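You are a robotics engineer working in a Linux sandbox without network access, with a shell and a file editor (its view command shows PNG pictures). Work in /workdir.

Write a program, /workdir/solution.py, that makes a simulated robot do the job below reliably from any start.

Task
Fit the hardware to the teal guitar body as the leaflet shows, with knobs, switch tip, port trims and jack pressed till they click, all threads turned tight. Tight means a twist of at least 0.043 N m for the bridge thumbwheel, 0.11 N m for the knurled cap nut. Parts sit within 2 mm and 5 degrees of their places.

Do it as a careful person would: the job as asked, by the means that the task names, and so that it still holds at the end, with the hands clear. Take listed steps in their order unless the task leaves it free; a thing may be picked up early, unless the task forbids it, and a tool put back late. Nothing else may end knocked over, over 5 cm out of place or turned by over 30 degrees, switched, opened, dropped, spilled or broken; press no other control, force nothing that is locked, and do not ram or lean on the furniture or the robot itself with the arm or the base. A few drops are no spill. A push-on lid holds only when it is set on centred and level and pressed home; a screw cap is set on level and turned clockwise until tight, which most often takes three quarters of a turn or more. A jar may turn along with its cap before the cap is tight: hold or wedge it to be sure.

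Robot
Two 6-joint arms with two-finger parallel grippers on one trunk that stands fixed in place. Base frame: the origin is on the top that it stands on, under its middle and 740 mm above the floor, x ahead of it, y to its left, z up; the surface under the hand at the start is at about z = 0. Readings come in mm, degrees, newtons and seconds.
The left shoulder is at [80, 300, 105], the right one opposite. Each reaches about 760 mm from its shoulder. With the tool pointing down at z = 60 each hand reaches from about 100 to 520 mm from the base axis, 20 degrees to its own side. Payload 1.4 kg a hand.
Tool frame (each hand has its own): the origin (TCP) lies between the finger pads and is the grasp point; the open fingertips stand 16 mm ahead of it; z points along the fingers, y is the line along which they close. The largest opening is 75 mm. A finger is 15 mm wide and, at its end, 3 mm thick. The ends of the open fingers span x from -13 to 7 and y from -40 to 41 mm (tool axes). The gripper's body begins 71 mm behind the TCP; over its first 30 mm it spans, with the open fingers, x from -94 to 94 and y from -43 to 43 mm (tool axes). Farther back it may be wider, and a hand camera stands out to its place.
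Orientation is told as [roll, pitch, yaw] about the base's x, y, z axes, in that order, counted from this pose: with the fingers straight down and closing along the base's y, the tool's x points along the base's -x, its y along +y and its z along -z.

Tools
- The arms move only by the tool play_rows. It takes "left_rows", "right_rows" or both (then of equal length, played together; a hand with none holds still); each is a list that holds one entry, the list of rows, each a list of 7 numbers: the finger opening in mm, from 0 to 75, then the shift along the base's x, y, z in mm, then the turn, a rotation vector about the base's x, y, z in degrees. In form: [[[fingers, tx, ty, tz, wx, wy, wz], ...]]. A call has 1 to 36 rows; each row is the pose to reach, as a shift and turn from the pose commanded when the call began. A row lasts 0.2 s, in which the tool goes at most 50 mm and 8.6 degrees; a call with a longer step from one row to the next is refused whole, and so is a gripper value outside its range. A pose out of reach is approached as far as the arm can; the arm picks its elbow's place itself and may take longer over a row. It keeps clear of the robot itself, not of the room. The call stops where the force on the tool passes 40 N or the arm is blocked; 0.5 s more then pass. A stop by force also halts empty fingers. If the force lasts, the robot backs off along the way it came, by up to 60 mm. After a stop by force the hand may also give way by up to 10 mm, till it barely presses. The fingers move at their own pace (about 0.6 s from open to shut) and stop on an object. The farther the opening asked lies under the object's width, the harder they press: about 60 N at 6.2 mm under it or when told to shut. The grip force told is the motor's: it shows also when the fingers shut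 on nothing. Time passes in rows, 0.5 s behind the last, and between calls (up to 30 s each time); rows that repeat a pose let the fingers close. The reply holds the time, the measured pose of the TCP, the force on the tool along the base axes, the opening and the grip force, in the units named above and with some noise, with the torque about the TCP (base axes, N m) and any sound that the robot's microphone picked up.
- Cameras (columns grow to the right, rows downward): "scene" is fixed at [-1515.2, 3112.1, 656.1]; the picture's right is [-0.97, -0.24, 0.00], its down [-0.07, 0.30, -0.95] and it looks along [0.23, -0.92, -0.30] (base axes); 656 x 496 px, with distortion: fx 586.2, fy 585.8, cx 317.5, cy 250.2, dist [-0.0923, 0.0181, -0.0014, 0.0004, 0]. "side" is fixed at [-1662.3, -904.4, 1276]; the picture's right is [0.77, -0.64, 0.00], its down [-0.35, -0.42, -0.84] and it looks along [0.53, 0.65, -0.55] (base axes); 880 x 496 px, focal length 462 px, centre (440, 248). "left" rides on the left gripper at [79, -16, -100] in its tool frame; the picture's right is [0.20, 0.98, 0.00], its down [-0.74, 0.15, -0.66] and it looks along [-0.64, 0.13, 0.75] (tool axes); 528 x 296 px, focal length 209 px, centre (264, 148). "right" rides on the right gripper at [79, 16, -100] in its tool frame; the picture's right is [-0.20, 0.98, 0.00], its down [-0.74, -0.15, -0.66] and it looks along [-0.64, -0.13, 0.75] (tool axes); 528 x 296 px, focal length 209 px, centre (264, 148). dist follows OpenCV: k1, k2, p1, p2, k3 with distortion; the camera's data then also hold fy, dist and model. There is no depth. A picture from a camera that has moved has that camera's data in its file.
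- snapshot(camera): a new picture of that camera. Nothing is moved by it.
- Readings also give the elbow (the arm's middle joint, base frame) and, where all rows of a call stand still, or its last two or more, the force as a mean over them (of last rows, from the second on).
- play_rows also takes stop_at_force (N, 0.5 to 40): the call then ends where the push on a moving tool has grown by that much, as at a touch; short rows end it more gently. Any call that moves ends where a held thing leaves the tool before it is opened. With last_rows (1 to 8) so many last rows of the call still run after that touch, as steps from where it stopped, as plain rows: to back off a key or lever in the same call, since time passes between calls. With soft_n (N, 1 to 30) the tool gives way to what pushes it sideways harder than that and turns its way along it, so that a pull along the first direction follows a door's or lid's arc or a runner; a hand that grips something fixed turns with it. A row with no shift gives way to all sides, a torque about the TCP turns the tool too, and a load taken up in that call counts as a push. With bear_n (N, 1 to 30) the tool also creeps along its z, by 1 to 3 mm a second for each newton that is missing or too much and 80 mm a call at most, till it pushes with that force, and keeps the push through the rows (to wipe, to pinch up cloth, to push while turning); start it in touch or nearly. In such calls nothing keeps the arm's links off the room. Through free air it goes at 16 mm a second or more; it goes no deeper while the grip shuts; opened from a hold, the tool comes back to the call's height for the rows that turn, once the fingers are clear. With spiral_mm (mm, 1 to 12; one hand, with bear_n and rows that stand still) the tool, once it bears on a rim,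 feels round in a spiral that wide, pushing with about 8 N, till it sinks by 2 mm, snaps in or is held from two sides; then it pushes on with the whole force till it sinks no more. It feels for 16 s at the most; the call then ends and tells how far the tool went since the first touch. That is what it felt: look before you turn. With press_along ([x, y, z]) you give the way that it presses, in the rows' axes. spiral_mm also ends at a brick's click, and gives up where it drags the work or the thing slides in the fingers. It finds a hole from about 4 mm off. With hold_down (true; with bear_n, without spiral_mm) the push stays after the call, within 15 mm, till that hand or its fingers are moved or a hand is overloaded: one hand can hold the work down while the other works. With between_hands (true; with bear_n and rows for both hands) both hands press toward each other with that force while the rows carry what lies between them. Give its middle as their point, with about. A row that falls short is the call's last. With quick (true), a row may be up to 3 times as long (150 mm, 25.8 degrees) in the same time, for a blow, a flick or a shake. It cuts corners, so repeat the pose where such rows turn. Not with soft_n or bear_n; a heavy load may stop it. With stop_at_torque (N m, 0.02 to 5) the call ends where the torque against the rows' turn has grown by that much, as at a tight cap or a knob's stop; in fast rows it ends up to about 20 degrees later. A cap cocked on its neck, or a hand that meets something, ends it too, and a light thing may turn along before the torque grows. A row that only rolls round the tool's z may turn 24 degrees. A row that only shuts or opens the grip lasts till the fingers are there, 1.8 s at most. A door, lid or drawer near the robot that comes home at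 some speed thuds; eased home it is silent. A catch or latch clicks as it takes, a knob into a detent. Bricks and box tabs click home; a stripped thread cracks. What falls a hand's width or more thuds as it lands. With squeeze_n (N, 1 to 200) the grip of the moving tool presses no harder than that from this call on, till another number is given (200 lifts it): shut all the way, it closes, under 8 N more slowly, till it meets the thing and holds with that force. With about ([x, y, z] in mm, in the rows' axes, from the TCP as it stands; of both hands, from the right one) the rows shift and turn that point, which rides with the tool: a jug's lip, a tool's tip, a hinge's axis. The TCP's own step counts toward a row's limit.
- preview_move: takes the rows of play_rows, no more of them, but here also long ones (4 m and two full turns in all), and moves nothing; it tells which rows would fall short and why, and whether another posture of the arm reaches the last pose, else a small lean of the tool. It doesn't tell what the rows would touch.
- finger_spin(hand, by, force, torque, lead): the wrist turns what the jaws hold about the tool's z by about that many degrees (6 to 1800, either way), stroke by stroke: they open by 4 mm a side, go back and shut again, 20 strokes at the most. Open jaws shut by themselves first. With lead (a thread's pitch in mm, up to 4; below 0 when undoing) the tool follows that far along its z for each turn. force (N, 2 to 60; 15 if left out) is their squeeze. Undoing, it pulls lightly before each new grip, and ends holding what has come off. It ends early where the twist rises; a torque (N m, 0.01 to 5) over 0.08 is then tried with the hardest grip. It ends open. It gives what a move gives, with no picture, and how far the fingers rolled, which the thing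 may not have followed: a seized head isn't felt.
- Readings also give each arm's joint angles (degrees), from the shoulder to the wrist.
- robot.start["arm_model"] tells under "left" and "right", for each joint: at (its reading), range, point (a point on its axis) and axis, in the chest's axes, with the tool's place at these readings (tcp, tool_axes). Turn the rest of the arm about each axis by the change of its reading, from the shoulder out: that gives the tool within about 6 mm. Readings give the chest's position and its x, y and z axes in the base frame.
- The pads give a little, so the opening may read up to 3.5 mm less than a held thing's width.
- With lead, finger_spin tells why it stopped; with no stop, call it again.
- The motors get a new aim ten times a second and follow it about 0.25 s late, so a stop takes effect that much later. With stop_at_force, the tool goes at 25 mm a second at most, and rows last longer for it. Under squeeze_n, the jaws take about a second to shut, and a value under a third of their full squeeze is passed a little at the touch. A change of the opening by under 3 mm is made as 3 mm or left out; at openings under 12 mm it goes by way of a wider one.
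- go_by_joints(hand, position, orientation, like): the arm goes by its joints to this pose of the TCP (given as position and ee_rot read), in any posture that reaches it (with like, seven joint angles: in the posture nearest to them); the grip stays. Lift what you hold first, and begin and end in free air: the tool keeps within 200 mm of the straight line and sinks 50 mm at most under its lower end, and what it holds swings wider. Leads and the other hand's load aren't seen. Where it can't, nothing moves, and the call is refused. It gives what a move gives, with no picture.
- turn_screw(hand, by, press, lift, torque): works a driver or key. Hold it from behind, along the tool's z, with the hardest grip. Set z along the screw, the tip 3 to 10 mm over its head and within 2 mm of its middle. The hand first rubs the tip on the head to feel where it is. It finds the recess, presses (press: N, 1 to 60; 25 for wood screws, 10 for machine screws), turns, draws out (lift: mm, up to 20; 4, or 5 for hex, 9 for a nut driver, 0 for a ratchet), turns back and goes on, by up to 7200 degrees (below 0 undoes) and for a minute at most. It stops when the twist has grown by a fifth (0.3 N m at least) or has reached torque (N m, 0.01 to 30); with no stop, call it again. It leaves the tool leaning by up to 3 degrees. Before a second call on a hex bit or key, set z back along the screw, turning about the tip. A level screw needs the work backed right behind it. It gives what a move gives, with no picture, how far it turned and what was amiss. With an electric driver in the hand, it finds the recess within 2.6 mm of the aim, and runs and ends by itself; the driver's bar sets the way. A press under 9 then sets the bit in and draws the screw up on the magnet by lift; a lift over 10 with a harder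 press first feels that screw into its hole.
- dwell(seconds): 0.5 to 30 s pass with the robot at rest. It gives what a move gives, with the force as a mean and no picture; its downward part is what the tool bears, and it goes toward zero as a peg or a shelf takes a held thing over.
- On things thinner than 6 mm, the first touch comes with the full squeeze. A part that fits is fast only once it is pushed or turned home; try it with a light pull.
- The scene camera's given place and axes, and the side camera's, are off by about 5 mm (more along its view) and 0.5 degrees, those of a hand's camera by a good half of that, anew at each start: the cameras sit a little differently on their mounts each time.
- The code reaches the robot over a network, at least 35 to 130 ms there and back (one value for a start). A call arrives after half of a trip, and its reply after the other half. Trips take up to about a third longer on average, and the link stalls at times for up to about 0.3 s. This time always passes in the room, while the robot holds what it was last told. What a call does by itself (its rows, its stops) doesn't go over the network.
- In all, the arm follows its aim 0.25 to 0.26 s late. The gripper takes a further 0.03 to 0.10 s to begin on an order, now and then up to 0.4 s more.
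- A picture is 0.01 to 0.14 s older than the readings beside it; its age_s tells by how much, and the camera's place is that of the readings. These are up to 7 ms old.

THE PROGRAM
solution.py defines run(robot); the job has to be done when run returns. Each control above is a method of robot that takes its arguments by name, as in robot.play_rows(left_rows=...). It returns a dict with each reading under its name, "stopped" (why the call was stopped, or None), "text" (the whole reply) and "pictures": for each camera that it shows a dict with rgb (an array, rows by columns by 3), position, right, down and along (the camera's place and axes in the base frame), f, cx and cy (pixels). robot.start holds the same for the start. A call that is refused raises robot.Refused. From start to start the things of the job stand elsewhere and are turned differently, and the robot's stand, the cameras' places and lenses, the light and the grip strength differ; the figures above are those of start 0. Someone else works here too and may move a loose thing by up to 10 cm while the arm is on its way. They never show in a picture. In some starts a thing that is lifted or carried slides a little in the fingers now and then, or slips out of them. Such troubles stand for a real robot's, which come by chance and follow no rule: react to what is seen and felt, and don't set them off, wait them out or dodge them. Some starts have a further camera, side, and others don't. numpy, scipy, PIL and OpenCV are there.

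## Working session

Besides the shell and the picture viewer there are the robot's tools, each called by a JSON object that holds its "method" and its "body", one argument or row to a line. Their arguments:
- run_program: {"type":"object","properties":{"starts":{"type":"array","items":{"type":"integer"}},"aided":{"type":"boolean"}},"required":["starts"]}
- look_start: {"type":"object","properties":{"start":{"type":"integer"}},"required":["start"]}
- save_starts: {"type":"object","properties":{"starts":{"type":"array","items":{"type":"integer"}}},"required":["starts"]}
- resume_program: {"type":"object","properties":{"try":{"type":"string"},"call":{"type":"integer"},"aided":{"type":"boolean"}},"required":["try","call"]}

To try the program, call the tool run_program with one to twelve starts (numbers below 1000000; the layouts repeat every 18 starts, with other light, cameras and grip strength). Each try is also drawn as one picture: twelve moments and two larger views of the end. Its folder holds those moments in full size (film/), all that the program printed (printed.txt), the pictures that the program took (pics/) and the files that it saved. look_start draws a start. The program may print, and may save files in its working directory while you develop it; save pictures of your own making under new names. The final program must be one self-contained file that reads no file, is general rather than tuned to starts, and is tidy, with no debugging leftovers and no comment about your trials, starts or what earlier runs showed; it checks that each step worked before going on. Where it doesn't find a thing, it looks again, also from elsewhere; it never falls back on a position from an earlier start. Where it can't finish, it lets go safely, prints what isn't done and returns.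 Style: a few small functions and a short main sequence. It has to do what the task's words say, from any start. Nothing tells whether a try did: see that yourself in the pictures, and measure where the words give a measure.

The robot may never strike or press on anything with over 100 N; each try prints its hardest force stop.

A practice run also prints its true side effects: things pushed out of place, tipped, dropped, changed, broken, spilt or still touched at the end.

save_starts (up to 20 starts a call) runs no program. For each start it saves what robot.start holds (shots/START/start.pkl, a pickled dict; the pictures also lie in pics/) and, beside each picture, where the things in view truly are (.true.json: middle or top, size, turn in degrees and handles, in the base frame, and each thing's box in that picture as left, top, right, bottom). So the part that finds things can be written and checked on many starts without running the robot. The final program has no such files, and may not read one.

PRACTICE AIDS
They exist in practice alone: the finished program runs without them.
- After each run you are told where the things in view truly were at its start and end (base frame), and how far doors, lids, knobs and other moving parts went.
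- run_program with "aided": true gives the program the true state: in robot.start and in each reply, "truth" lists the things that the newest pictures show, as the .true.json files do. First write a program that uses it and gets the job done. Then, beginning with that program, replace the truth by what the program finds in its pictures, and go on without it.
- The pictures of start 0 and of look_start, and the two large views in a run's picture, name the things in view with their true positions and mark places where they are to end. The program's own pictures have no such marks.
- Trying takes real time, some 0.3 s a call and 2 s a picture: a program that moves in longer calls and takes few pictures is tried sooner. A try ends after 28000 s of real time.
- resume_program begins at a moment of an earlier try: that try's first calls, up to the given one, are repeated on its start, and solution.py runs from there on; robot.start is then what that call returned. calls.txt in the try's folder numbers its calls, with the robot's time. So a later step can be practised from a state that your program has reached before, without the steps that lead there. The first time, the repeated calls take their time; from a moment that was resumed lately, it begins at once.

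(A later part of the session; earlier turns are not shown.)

```bash
cd /workdir && cat src/p1_geo.py src/p2_shapes.py src/p3_vision.py
```

```text
"""Fits the hardware to the teal guitar body, in the order of the leaflet.

Lengths are in mm, angles in degrees, poses are 4 x 4 matrices. The world frame is the base frame.
Only the hand cameras are used.
"""
import copy
from dataclasses import dataclass, field

import cv2
import numpy as np
from numpy.linalg import inv
from scipy.linalg import block_diag
from scipy.spatial.transform import Rotation


class Trouble(Exception):
    """A step did not work."""


# ------------------------------------------------------------------------------------ poses

def pose(shift=(0, 0, 0), turn=(0, 0, 0)):
    """The pose of a shift and a rotation vector."""
    T = np.eye(4)
    T[:3, :3] = cv2.Rodrigues(np.radians(np.asarray(turn, float)))[0]
    T[:3, 3] = shift
    return T


def flat(x=0, y=0, z=0, yaw=0):
    return pose((x, y, z), (0, 0, yaw))


def twist(T):
    """Shift and rotation vector of a pose."""
    return np.concatenate([T[..., :3, 3], Rotation.from_matrix(T[..., :3, :3]).as_rotvec(degrees=True)], -1)


def adjoint(T):
    """The matrix that takes small twists from a pose's own axes to those that it is given in."""
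    A = np.zeros(T.shape[:-2] + (6, 6))
    A[..., :3, :3] = A[..., 3:, 3:] = T[..., :3, :3]
    A[..., :3, 3:] = np.radians(np.cross(T[..., :3, 3:], T[..., :3, :3], axis=-2))
    return A


def carry(T, points):
    """Points moved by a pose, or by each of a row of poses."""
    return np.asarray(points, float) @ T[..., :3, :3].swapaxes(-1, -2) + (T[:, None] if T.ndim > 2 else T)[..., :3, 3]


def step_to(A, B):
    """Shift and turn from pose A to pose B, in the axes that both are given in."""
    return np.r_[B[:3, 3] - A[:3, 3], twist(B @ inv(A))[3:]]


def stepped(T, step):
    out = pose(turn=step[3:]) @ T
    out[:3, 3] = T[:3, 3] + step[:3]
    return out


def yaw_of(T):
    return np.degrees(np.arctan2(T[1, 0], T[0, 0]))


def tilt_of(T):
    return np.degrees(np.arccos(np.clip(T[..., 2, 2], -1, 1)))


def norm(v):
    return np.linalg.norm(v, axis=-1)


def ramp(value, zero, one):
    return np.clip((value - zero) / (one - zero), 0, 1)


def raised_to(points, z):
    return np.concatenate([points, np.full(points.shape[:-1] + (1,), z)], -1)


def grid(*axes):
    return np.stack(np.meshgrid(*axes, indexing='ij'), -1).reshape(-1, len(axes))


# ------------------------------------------------------------------------------------ kinematics

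DOWN = pose(turn=(0, 180, 0))
SHOULDERS = {'left': flat(60, 300, 105), 'right': flat(60, -300, 105)}
LOWEST = np.array([-148, -88, 22, -88, -88, -118])
HIGHEST = np.array([148, 118, 175, 88, 88, 118])
LINKS = ((0, 0, 0), (20, 0, 0), (0, 0, 264), (245, 0, 60), (0, 0, -74), (0, 0, 0))
AXES = np.eye(3)[[2, 1, 1, 1, 0, 2]]
UPRIGHT = np.array([0, 0, 90, 90, 0, 0])
WRIST_TO_TOOL = flat(-44, 0, -166.3) @ DOWN


def chain(joints):
    """Poses of the six links and of the tool, seen from the shoulder, for rows of joint angles."""
    angles = np.radians(np.atleast_2d(joints) - UPRIGHT)
    frames, T = [], np.eye(4)
    for link, axis, angle in zip(LINKS, AXES, angles.T[:, :, None, None]):
        cross = np.cross(np.eye(3), axis)
        joint = np.tile(pose(link), (len(angle), 1, 1))
        joint[:, :3, :3] += np.sin(angle) * cross + (1 - np.cos(angle)) * cross @ cross
        T = T @ joint
        frames.append(T)
    return frames + [T @ WRIST_TO_TOOL]


def solve_joints(tools):
    """Joint angles for tool poses seen from the shoulder; where the arm is too short, it is stretched."""
    x, y, z, _ = np.moveaxis(tools @ inv(WRIST_TO_TOOL), (-2, -1), (0, 1))
    swing = np.arctan2(y[3], x[3])
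    x, y = x * np.cos(swing) + y * np.sin(swing), y * np.cos(swing) - x * np.sin(swing)
    pitch = np.arctan2(x[2], z[2])
    out, up = x[3] + 74 * np.sin(pitch) - 20, z[3] + 74 * np.cos(pitch)
    upper, fore = 264, np.hypot(245, 60)
    bend = np.arccos(np.clip((out ** 2 + up ** 2 - upper ** 2 - fore ** 2) / (2 * upper * fore), -1, 1))
    shoulder = np.arctan2(out, up) - np.arctan2(fore * np.sin(bend), upper + fore * np.cos(bend))
    elbow = bend + np.arctan2(60, 245)
    return np.degrees(np.stack([swing, shoulder, elbow, pitch + np.pi - shoulder - elbow,
                                -np.arcsin(np.clip(y[2], -1, 1)), np.arctan2(y[0], y[1])], -1))


def room_in(joints):
    """How far the joints are from their nearest limit."""
    return np.minimum(joints - LOWEST, HIGHEST - joints).min(-1)


def aimed(place, heading, tilt, bank=0):
    """The tool at a place, leaning by tilt toward heading, where its camera then looks too."""
    return flat(*place, heading) @ pose(turn=(0, -tilt, 0)) @ pose(turn=(bank, 0, 0)) @ DOWN


# ------------------------------------------------------------------------------------ shapes

# An edge's tone: how its inside differs from its outside in log brightness, redness and blueness,
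# on the bench and on the teal lacquer.
ANY, LIGHT, DARK, GOLD, WARM, COOL = range(6)
TONES = np.array([[(0, 0, 0), (1, -0.5, 0.5), (-1, -1, 1), (0, 0.3, -0.7), (0, 0.7, 0), (0.3, -1, 1)],
                  [(0, 0, 0), (0.6, 0.7, 0), (-0.6, 0.7, 0), (0, 0.5, -0.5), (0, 0.7, 0), (0.2, 0.8, 0)]])
GLARE = np.array([0.3, -0.6, 0])


@dataclass
class Piece:
    """A convex solid or a flat mark. Its outline in a picture is an edge, unless tone is None."""
    points: np.ndarray
    tone: int
    solid: bool = True


def block(x, y, half_x, half_y, corner, profile, tone):
    """A box with round corners; profile lists heights, or (height, inset) pairs."""
    rings, arc = [], np.linspace(0, 90, 4 if corner < 4 else 8)
    angles = np.radians(np.concatenate([arc + 90 * k for k in range(4)]))
    signs = np.repeat([(1, 1), (-1, 1), (-1, -1), (1, -1)], len(arc), axis=0)
    for level in profile:
        z, inset = level if isinstance(level, tuple) else (level, 0)
        ring = ((x, y) + signs * (half_x - corner, half_y - corner)
                + (corner - inset) * np.c_[np.cos(angles), np.sin(angles)])
        rings.append(np.c_[ring, np.full(len(ring), z)])
    return Piece(np.vstack(rings), tone, len(profile) > 1)


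def drum(x, y, radius, profile, tone):
    return block(x, y, radius, radius, radius, profile, tone)


def shiny(piece):
    """A solid whose sides mirror what is around it, so that only its top face makes an edge."""
    return [Piece(piece.points[piece.points[:, 2] == piece.points[:, 2].max()], piece.tone, False), Piece(piece.points, None)]


def poles(tone):
    return [drum(x, y, 2.4, [22.2], tone) for x, y in grid([-9.5, 9.5], range(-25, 26, 10))]


def trim(radius):
    return [drum(0, 0, radius, [(12, 1.2), 13.3, 13.9, (15, 1)], GOLD), drum(0, 0, radius - 3.2, [(0, 1), 1.5, 12], GOLD),
            drum(0, 0, radius - 5.8, [15], DARK)]


def sunk(shape, level):
    """What shows of a shape that is sunk into a surface at this height."""
    return [Piece(np.maximum(piece.points, (-999, -999, level)), piece.tone, piece.solid)
            for piece in shape if piece.points[:, 2].max() > level]


@dataclass
class Grip:
    """Where the fingertips go on a part at rest, and how wide it is there; heading 0 closes along y."""
    point: tuple
    heading: float
    width: float
    cost: float = 0


@dataclass(eq=False)
class Kind:
    """A sort of thing. It looks the same in so many turns about its z axis."""
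    name: str
    shape: list
    turns: int
    grips: list = field(default_factory=list)

    def __post_init__(self):
        self.points = np.vstack([piece.points for piece in self.shape])
        self.height, self.radius = self.points[:, 2].max(), norm(self.points[:, :2]).max()


ROUND = 24
BODY_TOP = 38
CAVITIES = [(0, 0), (0, -84)]
SLOT, JACK_HOLE = (-95.1, 48), (-137.1, 63)
LARGE_PORT, SMALL_PORTS = (108.1, 26), [(116.1, 65.1), (93.1, -18)]
POSTS, STUDS = [(37, 45), (-37, 45)], [(42, 100), (-42, 100)]
SHAFTS, LEVER = [(0, y) for y in (63.4, 32.4, 1.4, -29.6)], (0, -63.5)
OUTLINE = np.array([(129, -182), (110, -195), (-31, -183), (-98, -137), (-151, 6), (-160, 47), (-160, 74),
                    (-153, 103), (-138, 130), (-116, 151), (-92, 163), (-56, 171), (38, 172), (114, 154),
                    (140, 138), (157, 119), (172, 85), (173, 45), (135, -167)])

BODY = Kind('guitar body', [
    *[block(*at, 35.7, 20, 3, [0], WARM) for at in CAVITIES], block(*SLOT, 12.8, 75.6, 5, [0], WARM),
    *[drum(*at, 12.3, [0], WARM) for at in SMALL_PORTS], drum(*LARGE_PORT, 16.3, [0], WARM),
    drum(*JACK_HOLE, 7.6, [0], ANY),
    *[drum(*at, 6.1, [0, 2.2], WARM) for at in POSTS], *[drum(*at, 2.1, [2.2, 20], None) for at in POSTS],
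    *[drum(*at, 7.1, [0, 3.3], WARM) for at in STUDS], *[drum(*at, 3, [3.3, 20], None) for at in STUDS],
    Piece(np.array([(*at, z) for at in OUTLINE for z in (-BODY_TOP, -0.1)]), None)], 1)
BOARD = Kind('peg board', [block(0, 0, 20, 125, 1, [0, 14], GOLD), drum(0, 100, 7.5, [14], DARK)], 1)
PICKUP_GRIPS = [Grip((0, 0, 14), 90, 38), Grip((0, 0, 14), 0, 70, 60)]
BLACK = Kind('black pickup', [block(0, 0, 19, 34.8, 6, [2, 22], DARK), block(0, 0, 19, 35, 1, [0, 2], None), *poles(LIGHT)],
             2, PICKUP_GRIPS)
SILVER = Kind('silver pickup', [*shiny(block(0, 0, 19.1, 35, 4.3, [0, 22], LIGHT)), *poles(ANY)], 2, PICKUP_GRIPS)
RING = Kind('pickup ring', [block(0, 0, 23, 45.5, 3.3, [7.8], LIGHT), block(0, 0, 19.55, 35.35, 2, [7.8], DARK),
                            *[block(x, 0, 1.7, 43, 1, [0, 7.8], None) for x in (21.3, -21.3)],
                            *[block(0, y, 22, 5.1, 1, [0, 7.8], None) for y in (40.4, -40.4)]], 2, [Grip((0, 0, 2), 90, 46)])
TAILPIECE = Kind('tailpiece', [*shiny(block(0, 0, 9, 51, 9, [0, 8], COOL)), block(0, 0, 7.5, 30.5, 1.5, [8, 10.5, (12, 1.4)], None),
                               *[drum(0, y, 3.3, [8], DARK) for y in (42, -42)]], 2, [Grip((0, 0, 2), 90, 18)])
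BRIDGE = Kind('bridge', [*shiny(block(0, 0, 6.5, 43.5, 6.5, [0, 8], GOLD)), block(0, 0, 3, 29, 1, [8, 12], None),
                         *[drum(0, y, 2.2, [8], DARK) for y in (37, -37)]], 2, [Grip((0, 0, 2), 90, 13)])
PANEL = Kind('control panel', [
    *shiny(block(0, 0, 17.5, 88, 17.5, [18, 20], COOL)), block(0, 0, 11.8, 74.6, 5, [0, 18], None),
    *[drum(*at, 2.9, [22.5, 33.5, (34.7, 1.2)], GOLD) for at in SHAFTS], *[drum(*at, 5.7, [20, 22.5], DARK) for at in SHAFTS],
    drum(*LEVER, 7.8, [20, 23], DARK), drum(*LEVER, 4.5, [23, 26], ANY), drum(*LEVER, 1.7, [26, 37], None)], 1,
    [Grip((*SHAFTS[2], 24), heading, 6) for heading in range(0, 360, 30)])
KNOB = Kind('knob', [drum(0, 0, 9.45, [0, 14.4, (17, 1.2), (17.8, 2.4)], DARK)], ROUND, [Grip((0, 0, 6), 0, 19)])
NUT = Kind('cap nut', [drum(0, 0, 8, [0, 11.5, (13.6, 1)], ANY), drum(0, 0, 7, [13.6], ANY)], ROUND, [Grip((0, 0, 4), 0, 16)])
WHEEL = Kind('thumbwheel', [drum(0, 0, 8.8, [0, 5.5], GOLD), drum(0, 0, 2.7, [5.5], DARK), drum(0, 0, 8.8, [5.5], GOLD)], ROUND,
             [Grip((0, 0, 1), 0, 18)])
TIP = Kind('switch tip', [drum(0, 0, 4.9, [(0, 0.7), 9.3, 12.9, (15.7, 1.2), (16.5, 2.4)], GOLD)], ROUND,
           [Grip((0, 0, 4), 0, 10)])
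JACK = Kind('jack', [drum(0, 0, 7.3, [(0, 0.8), 1.5, 21], COOL), drum(0, 0, 11, [21, 23.5], COOL),
                     drum(0, 0, 7.5, [23.5, 29.5], COOL), drum(0, 0, 2.9, [29.5], DARK)], ROUND, [Grip((0, 0, 18), 0, 22)])
LARGE_TRIM = Kind('large port trim', trim(19.5), ROUND, [Grip((0, 0, 9), 0, 39)])
SMALL_TRIM = Kind('small port trim', trim(15.5), ROUND, [Grip((0, 0, 9), 0, 31)])
PEGS = [(kind, flat(0, y, 20)) for kind, y in zip((WHEEL, WHEEL, NUT, NUT, TIP), range(-100, 100, 40))]
COLOURS = {BOARD: (0.45, 0.24, -0.38), BLACK: (-0.57, 0.04, -0.04), SILVER: (0.25, 0.06, -0.07), RING: (0.2, 0.15, -0.2),
           TAILPIECE: (0.33, 0.05, -0.08), BRIDGE: (0.34, 0.17, -0.5), PANEL: (0.33, 0.04, -0.07), KNOB: (-0.6, 0.11, -0.08),
           NUT: (0.15, 0.1, -0.1), WHEEL: (0.4, 0.2, -0.5), TIP: (0.2, 0.43, -0.75), JACK: (0.1, 0.09, -0.09),
           LARGE_TRIM: (0, 0.15, -0.38), SMALL_TRIM: (0, 0.15, -0.38)}
STOCK = {BOARD: 1, BLACK: 1, SILVER: 1, RING: 2, TAILPIECE: 1, BRIDGE: 1, PANEL: 1, KNOB: 4, JACK: 1,
         LARGE_TRIM: 1, SMALL_TRIM: 2}


@dataclass(eq=False)
class Rest:
    """A way in which a kind of thing lies on the bench, with the grips that it then offers."""
    kind: Kind
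    pose: np.ndarray
    turns: int
    grips: list


UPRIGHTS = {kind: Rest(kind, np.eye(4), kind.turns, kind.grips) for kind in (*STOCK, NUT, WHEEL, TIP)}
LYING_JACK = Rest(JACK, flat(z=9.7) @ pose(turn=(0, 80.5, 0)) @ flat(z=-15), 1,
                  [Grip((7.2, 0, 5.5), heading, 22) for heading in (0, 180)])
RESTS = [*UPRIGHTS.values(), LYING_JACK]

# A finger in sections across z; each has its corners on the camera's side and on the far side.
FINGER = np.array([[(5.9, 0, 14.3), (5.9, 3, 14.3), (-6.3, 0, 14.3), (-6.3, 3, 14.3)],
                   [(5.8, 0, -11.2), (5.8, 7.3, -11.2), (-27.4, 0.6, -11.2), (-27.4, 7.3, -11.2)],
                   [(5.8, 3.1, -55), (5.8, 25.5, -55), (-69.6, 3.9, -55), (-69.6, 15, -55)]])
FINGERTIP = 16


def hand_shape(gap):
    """The fingers and the palm, as the hand's camera sees them."""
    finger, root = FINGER + (0, gap / 2, 0), grid([-70, 8], gap / 2 + np.array([3, 29]), [-53, -75])
    return [*[Piece(np.vstack(finger[k:k + 2]) * (1, side, 1), DARK) for side in (1, -1) for k in (0, 1)],
            *[Piece(root * (1, side, 1), None) for side in (1, -1)], Piece(grid([-94, -3], [-62, 62], [-85, -61]), None)]


def finger_points(gap):
    """Points all over the fingers."""
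    points = []
    for z in (FINGERTIP, 12, 7, 1, -6, -15, -27, -41, -55):
        near, far = np.transpose([np.interp(-z, -FINGER[:, 0, 2], c) for c in FINGER.reshape(3, 12).T]).reshape(2, 2, 3)
        points.append(np.linspace(near, far, 6).reshape(-1, 3) * (1, 1, 0) + (0, gap / 2, z))
    return np.vstack([np.vstack(points) * (1, side, 1) for side in (1, -1)])


def palm_points(side):
    """Points all over the gripper's body and its camera, which sits to one side."""
    across = side + np.linspace(-22, 22, 4)
    return np.vstack([grid(np.linspace(-94, 10, 7), np.linspace(-45, 45, 7), [-65, -100]),
                      grid([30, 55], across, [-100]), grid([80, 98], across, [-86]), grid([113], across, [-103, -125]),
                      grid([-80, -44, -8], [-35, 0, 35], [-130, -165, -200])])


# ------------------------------------------------------------------------------------ pictures

BENCH_HUE, TEAL_HUE = np.array([0.22, -0.19]), np.array([-0.48, -0.04])


def log_colour(rgb):
    """Log brightness, redness and blueness."""
    red, green, blue = np.moveaxis(np.log(np.maximum(rgb, 0) + 6), -1, 0)
    return np.stack([(red + green) / 2, red - green, blue - green], -1)


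def sample(image, pixels):
    pixels = (pixels - 0.5).astype(np.float32)
    return cv2.remap(image, pixels[..., 0], pixels[..., 1], cv2.INTER_LINEAR, borderMode=cv2.BORDER_REPLICATE)


def hull_of(pixels):
    return cv2.convexHull(pixels.astype(np.float32))[:, 0]


def within(polygon, pixels, margin):
    """Which pixels lie within margin of a convex polygon."""
    sides = np.roll(polygon, -1, 0) - polygon
    out = np.c_[sides[:, 1], -sides[:, 0]] / np.maximum(norm(sides), 1e-9)[:, None]
    return (pixels @ out.T - (polygon * out).sum(1) < margin).all(1)


def paint(image, pixels, value, margin=0):
    """Fills the convex hull of pixels, and a margin around it."""
    hull = ((hull_of(pixels.clip(-9000, 9000)) - 0.5) * 8).astype(np.int32)
    cv2.fillConvexPoly(image, hull, value, shift=3)
    if margin:
        cv2.polylines(image, [hull], True, value, 2 * margin - 1, shift=3)


def clearness(inside, outside, tones):
    """From 0 to 1: how well a step in log colour passes for an edge of a tone."""
    contrast = inside - outside
    signed = (contrast * TONES[(outside[..., 1] < -0.2).astype(int), tones]).sum(-1)
    signed = np.where(tones == ANY, 0.7 * norm(contrast * (1, 1.5, 1.2)), signed)
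    signed = np.where(tones == GOLD, np.maximum(signed, contrast @ GLARE), signed)
    return np.tanh(np.maximum(signed - 0.02, 0) / 0.14)


class View:
    """A picture with its camera's pose in the world; hidden marks the pixels to leave out.

    Its methods take models: lists of (shape, pose) pairs, the upper ones first.
    """

    def __init__(self, picture, camera):
        self.camera = camera
        self.f, self.centre = picture['f'], np.array([picture['cx'], picture['cy']])
        rgb = picture['rgb']
        if picture.get('dist') is not None:
            lens, even = (np.array([[self.f, 0, picture['cx']], [0, fy, picture['cy']], [0, 0, 1]])
                          for fy in (picture.get('fy', self.f), self.f))
            rgb = cv2.undistort(rgb, lens, np.array(picture['dist'], float), None, even)
        self.rgb = cv2.GaussianBlur(rgb.astype(np.float32), (0, 0), 0.5)
        self.size = np.array(rgb.shape[1::-1])
        self.hidden = np.zeros(rgb.shape[:2], np.uint8)
        self.colour, self.cast = log_colour(self.rgb), np.zeros(3)

    def balance(self, cast):
        """Takes out exposure and colour cast, by the bench top and the guitar's lacquer; gives the cast."""
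        pixels = grid(np.arange(4, self.size[0], 6), np.arange(4, self.size[1], 6))
        ground = self.on_level(pixels, 20)[:, :2]
        near = (norm(ground - self.camera[:2, 3]) < 400) & (ground[:, 0] > 0) & (ground[:, 0] < 580)
        colours = self.at(self.colour, pixels[near & self.shows(pixels)])
        off = np.vstack([colours - (0, *BENCH_HUE), colours - (0, *TEAL_HUE)])
        for width in (0.2, 0.14, 0.1, 0.07):
            alike = off[norm(off[:, 1:] - cast[1:]) < width]
            if len(alike) > 60:
                cast = np.median(alike, 0)
        self.colour, self.cast = self.colour - np.float32(cast), cast
        return cast

    def project(self, points):
        local = carry(inv(self.camera), points)
        return self.centre + self.f * local[..., :2] / np.maximum(local[..., 2:], 5)

    def depth(self, points):
        return carry(inv(self.camera), points)[..., 2]

    def on_level(self, pixels, z):
        """The points at height z that pixels show."""
        rays = raised_to((pixels - self.centre) / self.f, 1) @ self.camera[:3, :3].T
        return self.camera[:3, 3] + rays * (z - self.camera[2, 3]) / np.minimum(rays[..., 2:], -1e-3)

    def at(self, image, pixels):
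        column, row = np.moveaxis(np.clip(pixels, 0, self.size - 1).astype(int), -1, 0)
        return image[row, column]

    def shows(self, pixels, border=3):
        return ((pixels > border) & (pixels < self.size - border)).all(-1) & (self.at(self.hidden, pixels) == 0)

    def shadow(self, model, margin):
        """The pixels that the solids of a model cover."""
        mask = np.zeros_like(self.hidden)
        for shape, T in model:
            for points in (carry(T, piece.points) for piece in shape if piece.solid):
                if self.depth(points).max() > 5:
                    paint(mask, self.project(points), 1, margin)
        return mask

    def behind(self, model, margin=2):
        """A copy of this view that leaves out what a model covers."""
        other = copy.copy(self)
        other.hidden = self.hidden | self.shadow(model, margin)
        return other

    def bare(self):
        """The pixels that show the bench top: those that look like the bench around them."""
        colour = cv2.GaussianBlur(self.colour, (0, 0), 0.6)
        off = colour - np.float32((0, *BENCH_HUE))
        bare = (norm(off[..., 1:]) < 0.09) & (off[..., 0] < 0.3) & (off[..., 0] > -1) & (self.hidden == 0)
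        for width in (61, 41, 25):
            weight = cv2.erode(bare.astype(np.float32), None)[..., None] + 1e-4
            around = cv2.blur(off * weight, (width, width)) / cv2.blur(weight, (width, width))[..., None]
            around *= cv2.blur(weight, (width, width))[..., None] > 0.02
            odd = off - around
            bare = ((norm(odd[..., 1:] * (1, 0.8)) < 0.075) & (odd[..., 0] < 0.2) & (odd[..., 0] > -0.4)
                    & (norm(off[..., 1:]) < 0.16) & (self.hidden == 0))
        return bare

    def teal(self):
        return norm(self.colour[..., 1:] - TEAL_HUE) < 0.25

    def edges(self, model, spacing=1.6):
        """Points along the visible edges of a model: places, pixels, outward normals and tones."""
        found, nearer = [np.zeros((0, 8))], []
        for shape, T in model:
            eye = carry(inv(T), self.camera[:3, 3])
            for piece in sorted(shape, key=lambda p: (abs(eye[2] - p.points[:, 2].mean()), p.solid)):
                points = carry(T, piece.points)
                if not (piece.solid or eye[2] > piece.points[0, 2]) or self.depth(points).min() < 10:
                    continue
                pixels = self.project(points)
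                order = cv2.convexHull(pixels.astype(np.float32), returnPoints=False).ravel()
                box = pixels.min(0), pixels.max(0)
                if len(order) < 3 or (box[0] > self.size).any() or (box[1] < 0).any():
                    continue
                if piece.tone is not None:
                    rows = self.along(points[order], pixels[order], spacing, piece.tone)
                    for hull, least, most in nearer:
                        if (least < box[1]).all() and (most > box[0]).all():
                            rows = rows[~within(hull, rows[:, 3:5], 1.0)]
                    found.append(rows)
                if piece.solid:
                    nearer.append((pixels[order], *box))
        rows = np.vstack(found)
        rows = rows[self.shows(rows[:, 3:5])]
        return rows[:, :3], rows[:, 3:5], rows[:, 5:7], rows[:, 7].astype(int)

    def along(self, points, pixels, spacing, tone):
        sides = np.roll(pixels, -1, 0) - pixels
        ends = np.r_[0, np.cumsum(norm(sides))]
        at = np.linspace(0, ends[-1], int(np.clip(ends[-1] / spacing, 4, 300)), endpoint=False)
        side = np.searchsorted(ends, at, 'right').clip(1, len(sides)) - 1
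        length = np.maximum(norm(sides)[side], 1e-9)[:, None]
        places = points[side] + (np.roll(points, -1, 0) - points)[side] * (at - ends[side])[:, None] / length
        return np.c_[places, self.project(places), sides[side, ::-1] * (1, -1) / length, np.full(len(at), tone)]

    def nearest_edges(self, pixels, normals, tones, reach):
        """For each edge point, how far along its normal the picture's edge lies, and how clear it is."""
        steps = np.arange(-reach - 2, reach + 2.1, 0.5)
        line = pixels[:, None] + steps[:, None] * normals[:, None]
        aside = 0.6 * normals[:, None, ::-1] * (1, -1)
        profile = (sample(self.rgb, line + aside) + sample(self.rgb, line - aside)) / 2
        slope = norm(profile[:, 5:-3] - profile[:, 3:-5])
        colour = log_colour(profile) - self.cast
        clear = clearness(colour[:, 2:-6], colour[:, 6:-2], tones[:, None])[:, 1:-1]
        before, peak, after = slope[:, :-2], slope[:, 1:-1], slope[:, 2:]
        score = clear * (peak >= np.maximum(before, after)) * np.exp(-0.5 * (steps[5:-5] / reach) ** 2)
        best = np.arange(len(pixels)), score.argmax(1)
        between = 0.25 * (before - after)[best] / np.minimum((before - 2 * peak + after)[best], -1e-6)
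        return steps[5:-5][best[1]] + between.clip(-0.3, 0.3), clear[best] * (score[best] > 0)


def moved(move, model):
    return [(shape, move @ T) for shape, T in model]


@dataclass
class Match:
    """move brings a model to where a picture shows it; support is the share of its edges found.

    certainty is the inverse covariance of the camera's pose against the model, in the camera's axes.
    """
    move: np.ndarray
    support: float = 0.0
    count: int = 0
    certainty: np.ndarray = None


def fit(view, model, frame, spread, reaches=(4, 2.5, 1.5, 1.5), start=np.eye(4)):
    """Fits a model to a picture by its edges, beginning with the move start.

    spread tells how far it may lie off, as shifts along and turns about the axes of frame.
    """
    state, prior = np.r_[twist(inv(frame) @ start @ frame), 0], np.diag(1 / np.r_[spread, 0.15] ** 2)
    for reach in reaches:
        now = frame @ pose(state[:3], state[3:6])
        places, pixels, normals, tones = view.edges(moved(now @ inv(frame), model))
        if len(places) < 8:
            return Match(np.eye(4))
        offsets, clear = view.nearest_edges(pixels, normals, tones, reach)
        local = carry(inv(view.camera), places)
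        pull = np.c_[normals, -(normals * local[:, :2]).sum(1) / local[:, 2]] * view.f / local[:, 2:]
        pull = pull @ view.camera[:3, :3].T
        slopes = np.c_[pull @ frame[:3, :3], np.radians(np.cross(places - now[:3, 3], pull) @ frame[:3, :3]),
                       np.ones(len(pull))]
        change = np.zeros(7)
        for width in (reach / 2, reach / 3, reach / 4, reach / 4):
            misses = offsets - state[6] - slopes @ change
            weights = 3 * clear / (1 + (misses / width) ** 2) ** 2
            hold = slopes.T @ (slopes * weights[:, None])
            change += np.linalg.solve(hold + prior, slopes.T @ (weights * misses) - prior @ (state + change))
        state += change
    certainty = hold[:6, :6] - np.outer(hold[6, :6], hold[6, :6]) / (hold[6, 6] + prior[6, 6])
    lever = adjoint(inv(pose(now[:3, 3] - frame[:3, 3]) @ frame) @ view.camera)
    return Match(frame @ pose(state[:3], state[3:6]) @ inv(frame), np.mean(clear * (abs(misses) < 0.8)), len(places),
                 lever.T @ certainty @ lever)


def slide(view, model, pivot, reach):
    """Slides a model over the picture by up to reach pixels; gives the level move that fits best."""
    _, pixels, normals, tones = view.edges(model, spacing=2.5)
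    if len(pixels) < 8:
        return np.eye(4)
    pick = slice(None, None, len(pixels) // 120 + 1)
    shifts = grid(*[np.linspace(-reach, reach, min(2 * reach + 1, 31))] * 2)
    at, out = pixels[pick] + shifts[:, None], 1.1 * normals[pick]
    clear = clearness(sample(view.colour, at - out), sample(view.colour, at + out), tones[pick])
    scores = (clear * view.shows(at)).mean(1) * (1 - 0.1 * (norm(shifts) / reach) ** 2)
    pixel = np.median(pixels, 0)
    return pose(view.on_level(pixel + shifts[scores.argmax()], pivot[2]) - view.on_level(pixel, pivot[2]))
```

```bash
cd /workdir && cat src/p4_gauge.py src/p5_scene.py
```

```text
# ------------------------------------------------------------------------------------ calibration

def gravity_torques(joints):
    """Roughly what the arm's own weight puts on each joint, in N m."""
    frames = chain(joints)
    torques = np.zeros((len(frames[0]), 6))
    for link, mass, centre in ((2, 1.5, (140, 0, 50)), (3, 0.9, (0, 0, -50)), (5, 0.7, (-10, 0, -85))):
        place = frames[link][:, :3] @ np.r_[centre, 1]
        for joint in range(link + 1):
            moment = np.cross(place - frames[joint][:, :3, 3], (0, 0, -0.00981 * mass))
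            torques[:, joint] += (moment * (frames[joint][:, :3, :3] @ AXES[joint])).sum(1)
    return torques


def bend_causes(joints, ways):
    """What a joint's error goes with: nothing, its load, the load's sign, its last way and its angle."""
    load, angle = gravity_torques(joints), np.radians(joints - (0, 20, 90, 50, 0, 0))
    return np.stack(np.broadcast_arrays(1, load, np.tanh(load / 0.2), ways, np.sin(angle), np.cos(angle) - 1), 1)


class Gauge:
    """Tells where an arm's tool and camera truly are at given joint readings.

    Six rows of its state weigh the causes of the joints' errors; the last two hold the errors of
    the shoulder's and of the camera's pose.
    """
    USUAL = np.array([[0] * 6, [0, 0.03, 0.07, 0.05, 0, 0], [0, 0.1, 0, 0.1, 0.15, 0],
                      [-0.07, -0.02, 0, 0, -0.04, -0.04], [0] * 6, [0] * 6, [0, 0, 0, 0, -0.4, 0], [0] * 6])
    SPREAD = np.array([[1, 1.5, 2, 3, 2.5, 3.5], [0.01, 0.04, 0.07, 0.1, 0.4, 0.4], [0.01, 0.1, 0.05, 0.12, 0.15, 0.3],
                       [0.04, 0.03, 0.02, 0.02, 0.05, 0.04], [0.3] * 6, [0.3] * 6,
                       [12, 12, 8, 0.3, 0.4, 0.3], [2, 2, 5, 0.3, 0.3, 0.3]])
    NOISE = np.diag(np.repeat([0.3, 0.08], 3) ** 2)

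    def __init__(self, shoulder, mount):
        self.shoulder, self.given_mount = shoulder, mount
        self.state, self.doubt = self.USUAL.copy(), np.diag(self.SPREAD.ravel() ** 2)
        self.sightings, self.finger_sightings = [], []

    @property
    def base(self):
        return self.shoulder @ pose(*self.state[6].reshape(2, 3))

    @property
    def mount(self):
        return self.given_mount @ pose(*self.state[7].reshape(2, 3))

    def bends(self, joints, ways):
        return (bend_causes(joints, ways) * self.state[:6]).sum(1)

    def frames(self, joints, ways=0):
        return self.base @ np.array(chain(joints + self.bends(joints, ways)))

    def joints_for(self, tools, ways=0):
        """The readings at which the tool truly has these poses."""
        true = np.atleast_2d(solve_joints(inv(self.base) @ tools))
        return true - self.bends(true - self.bends(true - self.state[0], ways), ways)

    def cameras(self, joints, ways):
        """The camera's poses at rows of readings, and how they move with the state."""
        frames = self.frames(joints, ways)
        cameras = frames[-1] @ self.mount
        swings = np.einsum('jnab,jb->naj', adjoint(inv(cameras) @ frames[:6])[..., 3:], AXES)
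        bends = swings[:, :, None] * bend_causes(joints, ways)[:, None]
        return cameras, np.concatenate([bends.reshape(-1, 6, 36), adjoint(inv(cameras) @ self.base),
                                        np.tile(np.eye(6), (len(cameras), 1, 1))], 2)

    def camera_doubt(self, joints):
        """How far the camera may be from where it is reckoned, as a distance and an angle."""
        slopes = self.cameras(joints, 0)[1]
        squares = ((slopes @ self.doubt) * slopes).sum(-1) + np.diag(self.NOISE)
        return np.sqrt(squares.reshape(-1, 2, 3).max(-1)).T.squeeze()

    def weight(self, match):
        """The square root of a match's certainty, less what the arm cannot repeat."""
        weight = match.certainty @ inv(np.eye(6) + self.NOISE @ match.certainty)
        values, vectors = np.linalg.eigh((weight + weight.T) / 2)
        return (vectors * np.sqrt(values.clip(0))).T

    def equations(self, sightings):
        """For each sighting: its place, its misses, and their slopes by the gauge and the place."""
        if not sightings:
            return []
        places, *rest = zip(*sightings)
        joints, ways, seen, weights = map(np.array, rest)
        cameras, slopes = self.cameras(joints, ways)
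        poses = np.array([place.pose for place in places])
        slopes = np.concatenate([slopes, -adjoint(inv(cameras) @ poses)[..., [0, 1, 2, 5]]], 2)
        return list(zip(places, np.einsum('nab,nb->na', weights, twist(inv(poses @ seen) @ cameras)), weights @ slopes))

    def surprise(self, sighting):
        """How far a sighting is from what was expected, in standard deviations."""
        place, misses, slopes = self.equations([sighting])[0]
        spread = slopes @ block_diag(self.doubt, place.doubt) @ slopes.T + np.eye(6)
        return np.sqrt(misses @ np.linalg.solve(spread, misses))


class Place:
    """The level pose of something that lies still; pictures refine its position and yaw.

    merit tells how sure it is what lies there.
    """
    SPREAD = np.array([40, 40, 0.15, 20])

    def __init__(self, level):
        self.first, self.state, self.doubt = level, np.zeros(4), np.diag(self.SPREAD ** 2)
        self.merit = 0.5

    @property
    def pose(self):
        return self.first @ flat(*self.state)


def adjust(gauges, rounds=2):
    """Fits the gauges and the places to all sightings. Their doubts are reckoned from the first place."""
    places = list(dict.fromkeys(sighting[0] for gauge in gauges for sighting in gauge.sightings))
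    parts = [*gauges, *places]
    columns = dict(zip(parts, np.split(np.arange(48 * len(gauges) + 4 * len(places)),
                                       np.cumsum([part.state.size for part in parts]))))
    prior = np.concatenate([part.SPREAD.ravel() for part in parts]) ** -2
    for _ in range(rounds):
        state = np.concatenate([(gauge.state - gauge.USUAL).ravel() for gauge in gauges] + [p.state for p in places])
        hold, pull = np.diag(prior), prior * state
        for gauge in gauges:
            equations = [(columns[gauge][42:], weight @ twist(inv(mount) @ gauge.mount), weight)
                         for mount, weight in gauge.finger_sightings]
            equations += [(np.r_[columns[gauge], columns[place]], misses, slopes)
                          for place, misses, slopes in gauge.equations(gauge.sightings)]
            for own, misses, slopes in equations:
                trust = 1 / (1 + misses @ misses / 12)
                hold[np.ix_(own, own)] += trust * slopes.T @ slopes
                pull[own] += trust * slopes.T @ misses
        change = np.linalg.solve(hold, pull)
        for part, own in columns.items():
            part.state = part.state - change[own].reshape(part.state.shape)
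    for place in places[:1]:
        hold[columns[place], columns[place]] += 100
    doubt = inv(hold)
    for part, own in columns.items():
        part.doubt = doubt[np.ix_(own, own)]


# ------------------------------------------------------------------------------------ the bench

CORNER, EXTENT = np.array([-300, -1150]), np.array([1250, 2300])
FREE_RADIUS = 440
FIXTURES = [drum(0, 0, 55, [0, 60], None), drum(0, 0, 32, [0, 800], None),
            *[piece for y in (300, -300) for piece in (block(60, y, 40, 105, 5, [0, 25], None),
                                                       drum(60, y, 55, [0, 165], None))]]


def cells(size):
    """The middles of the bench's cells of this size, as rows along x."""
    return (CORNER + size * (grid(*map(np.arange, EXTENT // size)) + 0.5)).reshape(*EXTENT // size, 2)


def disc(radius):
    return cv2.getStructuringElement(cv2.MORPH_ELLIPSE, (2 * radius + 1,) * 2)


class Terrain:
    """The heights of everything on the bench, with three widths of margin around it."""
    NARROW, WIDE, VERY_WIDE = range(3)

    def __init__(self, walls, solids):
        heights = np.kron(walls, np.ones((5, 5), np.float32))
        for points in sorted(solids, key=lambda points: points[:, 2].max()):
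            paint(heights, (points[:, 1::-1] - CORNER[::-1]) / 2, float(points[:, 2].max()))
        heights = np.maximum(heights, np.kron(walls, np.ones((5, 5), np.float32)))
        self.maps = [cv2.dilate(heights, disc(radius)) for radius in (1, 4, 20)]

    def clearance(self, points, margin):
        """How high the lowest of each set of points is above what lies under it."""
        index = np.clip((points[..., :2] - CORNER) // 2, 0, EXTENT // 2 - 1).astype(int)
        return (points[..., 2] - self.maps[margin][index[..., 0], index[..., 1]]).min(-1)


@dataclass(eq=False)
class Thing:
    """Something on the bench. Things that ride on one another share a place; loose parts have a rest."""
    kind: Kind
    place: Place
    offset: np.ndarray
    rest: Rest = None
    shape: list = None

    @property
    def pose(self):
        return self.place.pose @ self.offset


def model_of(things):
    things = sorted(things, key=lambda thing: thing.kind is BODY or -thing.pose[2, 3] - thing.kind.height)
    return [(thing.shape or thing.kind.shape, thing.pose) for thing in things]


def things_at(rest, level):
    """The thing that rests at a level pose, and what it carries."""
    place = Place(level)
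    riders = [Thing(kind, place, offset, UPRIGHTS[kind]) for kind, offset in PEGS if rest.kind is BOARD]
    return [Thing(rest.kind, place, rest.pose, rest), *riders]


def match_model(view, model, frame, doubt, reach=10):
    """Finds a model near where it is expected, given the doubt about the camera's pose."""
    distance, angle = 3 * doubt
    start = slide(view, model, frame[:3, 3], int(min(reach + view.f * np.radians(angle), 36)))
    lever = distance + np.radians(angle) * norm(frame[:3, 3] - view.camera[:3, 3])
    spread = 10 + lever, 10 + lever, 1 + lever, 0.3 + angle, 0.3 + angle, 3 + angle
    return fit(view, model, frame, spread, (10, 7, 5, 3, 2, 1.5) if angle > 1.5 else (4, 3, 2, 1.5, 1.5), start)


def seek_body(view, doubt):
    """Finds the guitar body anywhere in a picture, by its openings; gives its pose and the match."""
    teal = view.teal() & (view.hidden == 0)
    if teal.sum() < 1500:
        return np.eye(4), Match(np.eye(4))
    middle = view.on_level(np.median(np.argwhere(teal), 0)[::-1], BODY_TOP)
    pixels = view.project(middle + raised_to(grid(*[np.arange(-360, 361, 4)] * 2), 0))
    image = np.where(view.shows(pixels), view.at(teal, pixels) * 2 - 1, 0).astype(np.float32).reshape(181, 181)
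    trials = []
    for yaw in range(0, 360, 6):
        pattern = np.zeros((101, 101), np.float32)
        for piece in BODY.shape[::-1]:
            if piece.tone is None or not piece.solid:
                paint(pattern, carry(flat(yaw=yaw), piece.points)[:, 1::-1] / 4 + 50.5, 0.3 if piece.solid else -1)
        _, score, _, at = cv2.minMaxLoc(cv2.matchTemplate(image, pattern, cv2.TM_CCORR))
        trials.append((score, flat(*middle + (4 * at[1] - 160, 4 * at[0] - 160, 0), yaw)))
    doubt = np.maximum(doubt, (1, 0.6))
    return max(((T, match_model(view, [(BODY.shape, T)], T, doubt)) for _, T in sorted(trials, key=lambda t: -t[0])[:3]),
               key=lambda found: found[1].support * min(found[1].count, 300))


def blobs(bare, view, known):
    """The outlines of the whole, unexplained patches on the bench top."""
    odd = cv2.morphologyEx((~bare).astype(np.uint8) & ~view.shadow(known, 2), cv2.MORPH_CLOSE, disc(1))
    for outline in cv2.findContours(odd & ~view.hidden, cv2.RETR_EXTERNAL, cv2.CHAIN_APPROX_NONE)[0]:
        pixels = outline[:, 0] + 0.5
        if cv2.contourArea(outline) > 25 and view.shows(pixels[:, None] + grid((-1, 1), (-1, 1)), 1).all():
            yield hull_of((pixels[:, None] + grid((-0.2, 0.2), (-0.2, 0.2))).reshape(-1, 2))


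def middle_of(hull):
    moments = cv2.moments(hull)
    return np.array([moments['m10'], moments['m01']]) / moments['m00']


def cover_with(view, hull, rest):
    """Lays a resting thing over a patch in all its turns; gives the overlaps and level poses, best first."""
    points = np.vstack([carry(thing.offset, thing.kind.points) for thing in things_at(rest, np.eye(4))])
    z, area, trials = points[:, 2].max() / 2, cv2.contourArea(hull), []
    middle = view.on_level(middle_of(hull), z)
    for yaw in np.arange(0, 360 / rest.turns, 5) if rest.turns < ROUND else [0]:
        level = flat(*middle[:2], 0, yaw)
        for _ in range(2):
            outline = hull_of(view.project(carry(level, points)))
            if not 0.4 < cv2.contourArea(outline) / area < 2.5:
                break
            level = pose(middle - view.on_level(middle_of(outline), z)) @ level
        else:
            common = cv2.intersectConvexConvex(outline, hull)[0]
            trials.append((common / (area + cv2.contourArea(outline) - common), level))
    return sorted(trials, key=lambda trial: -trial[0])


def identify(view, hull, rests):
    """The things that a patch shows, or none."""
    best, found = 0.3, []
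    if norm(view.on_level(middle_of(hull), 10) - view.camera[:3, 3]) > 520:
        return found
    patch = np.zeros_like(view.hidden)
    paint(patch, hull, 1)
    colour, glare = view.colour[patch > 0].mean(0), (view.rgb[patch > 0, 1] > 235).mean()
    for rest in rests:
        likeness = np.exp(-0.5 * norm((colour - COLOURS[rest.kind]) / (0.6, 0.2, 0.22 + glare)) ** 4)
        for overlap, level in cover_with(view, hull, rest)[:1] if likeness > best else []:
            for turn in (0, 180)[:(overlap > 0.5) * (1 + (rest.turns == 1))]:
                things = things_at(rest, level @ flat(yaw=turn))
                model = model_of(things)
                start = slide(view, model, level[:3, 3], 2 + int(np.sqrt(cv2.contourArea(hull)) * (1 - overlap)))
                match = fit(view, model, level, (9, 9, 0.01, 0.01, 0.01, 6), (4, 3, 2, 1.5), start)
                note('cand', rest.kind.name, rest.turns, level[:2, 3], overlap, match.support, match.count, likeness, colour)  # dev
                if likeness * overlap * match.support > best:
                    best, found = likeness * overlap * match.support, things_at(rest, match.move @ things[0].place.pose)
                    found[0].place.merit = best
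    return found


class Scene:
    """What is known of the bench: the things on it, and where its top is bare."""

    def __init__(self, gauges):
        self.gauges, self.things = gauges, []
        self.bare = np.zeros(EXTENT // 10, bool)

    def find(self, kind):
        return [thing for thing in self.things if thing.kind is kind]

    def lacking(self, kind):
        return len(self.find(kind)) < STOCK.get(kind, sum(rider is kind for rider, _ in PEGS))

    def group(self, place):
        return [thing for thing in self.things if thing.place is place]

    def without(self, view, place):
        """A view that leaves out all but what is at a place."""
        return view.behind(model_of(thing for thing in self.things if thing.place is not place))

    def sight(self, arm, view, place, level, match):
        """Takes in that a picture shows a place at match.move @ level; a place that has moved is renewed."""
        level = match.move @ level
        sighting = arm.joints, arm.ways, inv(level) @ view.camera, arm.gauge.weight(match)
        surprise = arm.gauge.surprise((place, *sighting))
        note('sight', self.group(place)[-1].kind.name, match.support, match.count, surprise, step_to(place.pose, level))  # dev
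        if surprise > 6:
            group, place = self.group(place), Place(flat(*level[:2, 3], place.first[2, 3], yaw_of(level)))
            for thing in group:
                thing.place = place
        arm.gauge.sightings.append((place, *sighting))
        return place

    def recognise(self, arm, view):
        """Finds the known things in a picture and refines the gauges by them; gives the places seen."""
        doubt, seen = arm.gauge.camera_doubt(arm.joints), []
        for place in dict.fromkeys(thing.place for thing in self.things):
            model, own = model_of(self.group(place)), self.without(view, place)
            large = model[-1][0] is BODY.shape
            if norm(place.pose[:3, 3] - view.camera[:3, 3]) > (650 if large else 480):
                continue
            if len(own.edges(model)[0]) >= (150 if large else 20):
                match = match_model(own, model, place.pose, doubt)
                if match.support > 0.45 and match.count >= (150 if large else 20):
                    seen.append(self.sight(arm, view, place, place.pose, match))
                else:  # dev
                    note('unmatched', self.group(place)[-1].kind.name, match.support, match.count)  # dev
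        if not any(body.place in seen for body in self.find(BODY)):
            level, match = seek_body(view, doubt)
            if match.support > 0.55 and match.count > 220:
                self.things += [] if self.find(BODY) else [Thing(BODY, Place(level), np.eye(4))]
                seen.append(self.sight(arm, view, self.find(BODY)[0].place, level, match))
        adjust(self.gauges)
        view.camera = arm.camera
        return seen

    def discover(self, arm, view, seen):
        """Forgets the things that are gone from a picture, and takes in those that are new in it."""
        doubt, bare = arm.gauge.camera_doubt(arm.joints), view.bare()
        if doubt[1] > 0.7:
            return
        for thing in [thing for thing in self.things if thing.rest and thing.place not in seen]:
            covered = view.shadow(model_of([thing]), 0) & ~view.hidden > 0
            if covered.sum() > 60 and bare[covered].mean() > 0.8:
                note('gone', thing.kind.name, thing.pose[:2, 3])  # dev
                self.things.remove(thing)
        known = model_of(thing for thing in self.things if thing.place in seen or thing.kind is BODY)
        rests = [rest for rest in RESTS if rest.kind in STOCK or self.find(BOARD) and self.lacking(rest.kind)]
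        for things in filter(None, (identify(view, hull, rests) for hull in blobs(bare, view, known))):
            place = things[0].place
            match = match_model(view, model_of(things), place.pose, doubt, 1)
            rivals = [thing for thing in self.things if thing.rest and thing.place not in seen
                      and norm(thing.place.pose[:2, 3] - place.pose[:2, 3]) < 30]
            for rival in rivals:
                rival.place.merit *= 0.9
            if match.support > 0.4 and all(rival.place.merit < place.merit for rival in rivals):
                note('new', things[0].kind.name, place.pose[:2, 3], yaw_of(place.pose), place.merit)  # dev
                self.things = [thing for thing in self.things if thing not in rivals] + things
                seen.append(self.sight(arm, view, place, place.pose, match))
        adjust(self.gauges, 1)
        points = raised_to(cells(10), 0)
        pixels = view.project(points)
        bare = cv2.erode(bare | view.shadow(model_of(self.things), 3), disc(1))
        self.bare |= view.shows(pixels) & (view.at(bare, pixels) > 0) & (view.depth(points) > 50) & (view.depth(points) < 650)

    def islands(self):
        """The patches that were never seen bare, short of those too large for a part."""
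        _, labels, sizes, _ = cv2.connectedComponentsWithStats(cv2.morphologyEx(
            (~self.bare).astype(np.uint8), cv2.MORPH_OPEN, np.ones((2, 2))), connectivity=4)
        return [cells(10)[labels == k] for k in range(1, len(sizes)) if max(sizes[k, 2:4]) < 34]

    def terrain(self, others=()):
        """Where the top was never seen bare, beyond the arms' free ground, something tall is assumed."""
        near = np.min([norm(cells(10) - shoulder[:2, 3]) for shoulder in SHOULDERS.values()], 0) < FREE_RADIUS
        unknown = cv2.medianBlur((~self.bare & ~near).astype(np.uint8), 5)
        walls = unknown * np.minimum(90 + 20 * cv2.distanceTransform(unknown, cv2.DIST_L2, 3), 300)
        solids = [carry(T, piece.points) for shape, T in [(FIXTURES, np.eye(4)), *model_of(self.things)]
                  for piece in shape if piece.solid]
        return Terrain(walls, [*solids, *others])
```

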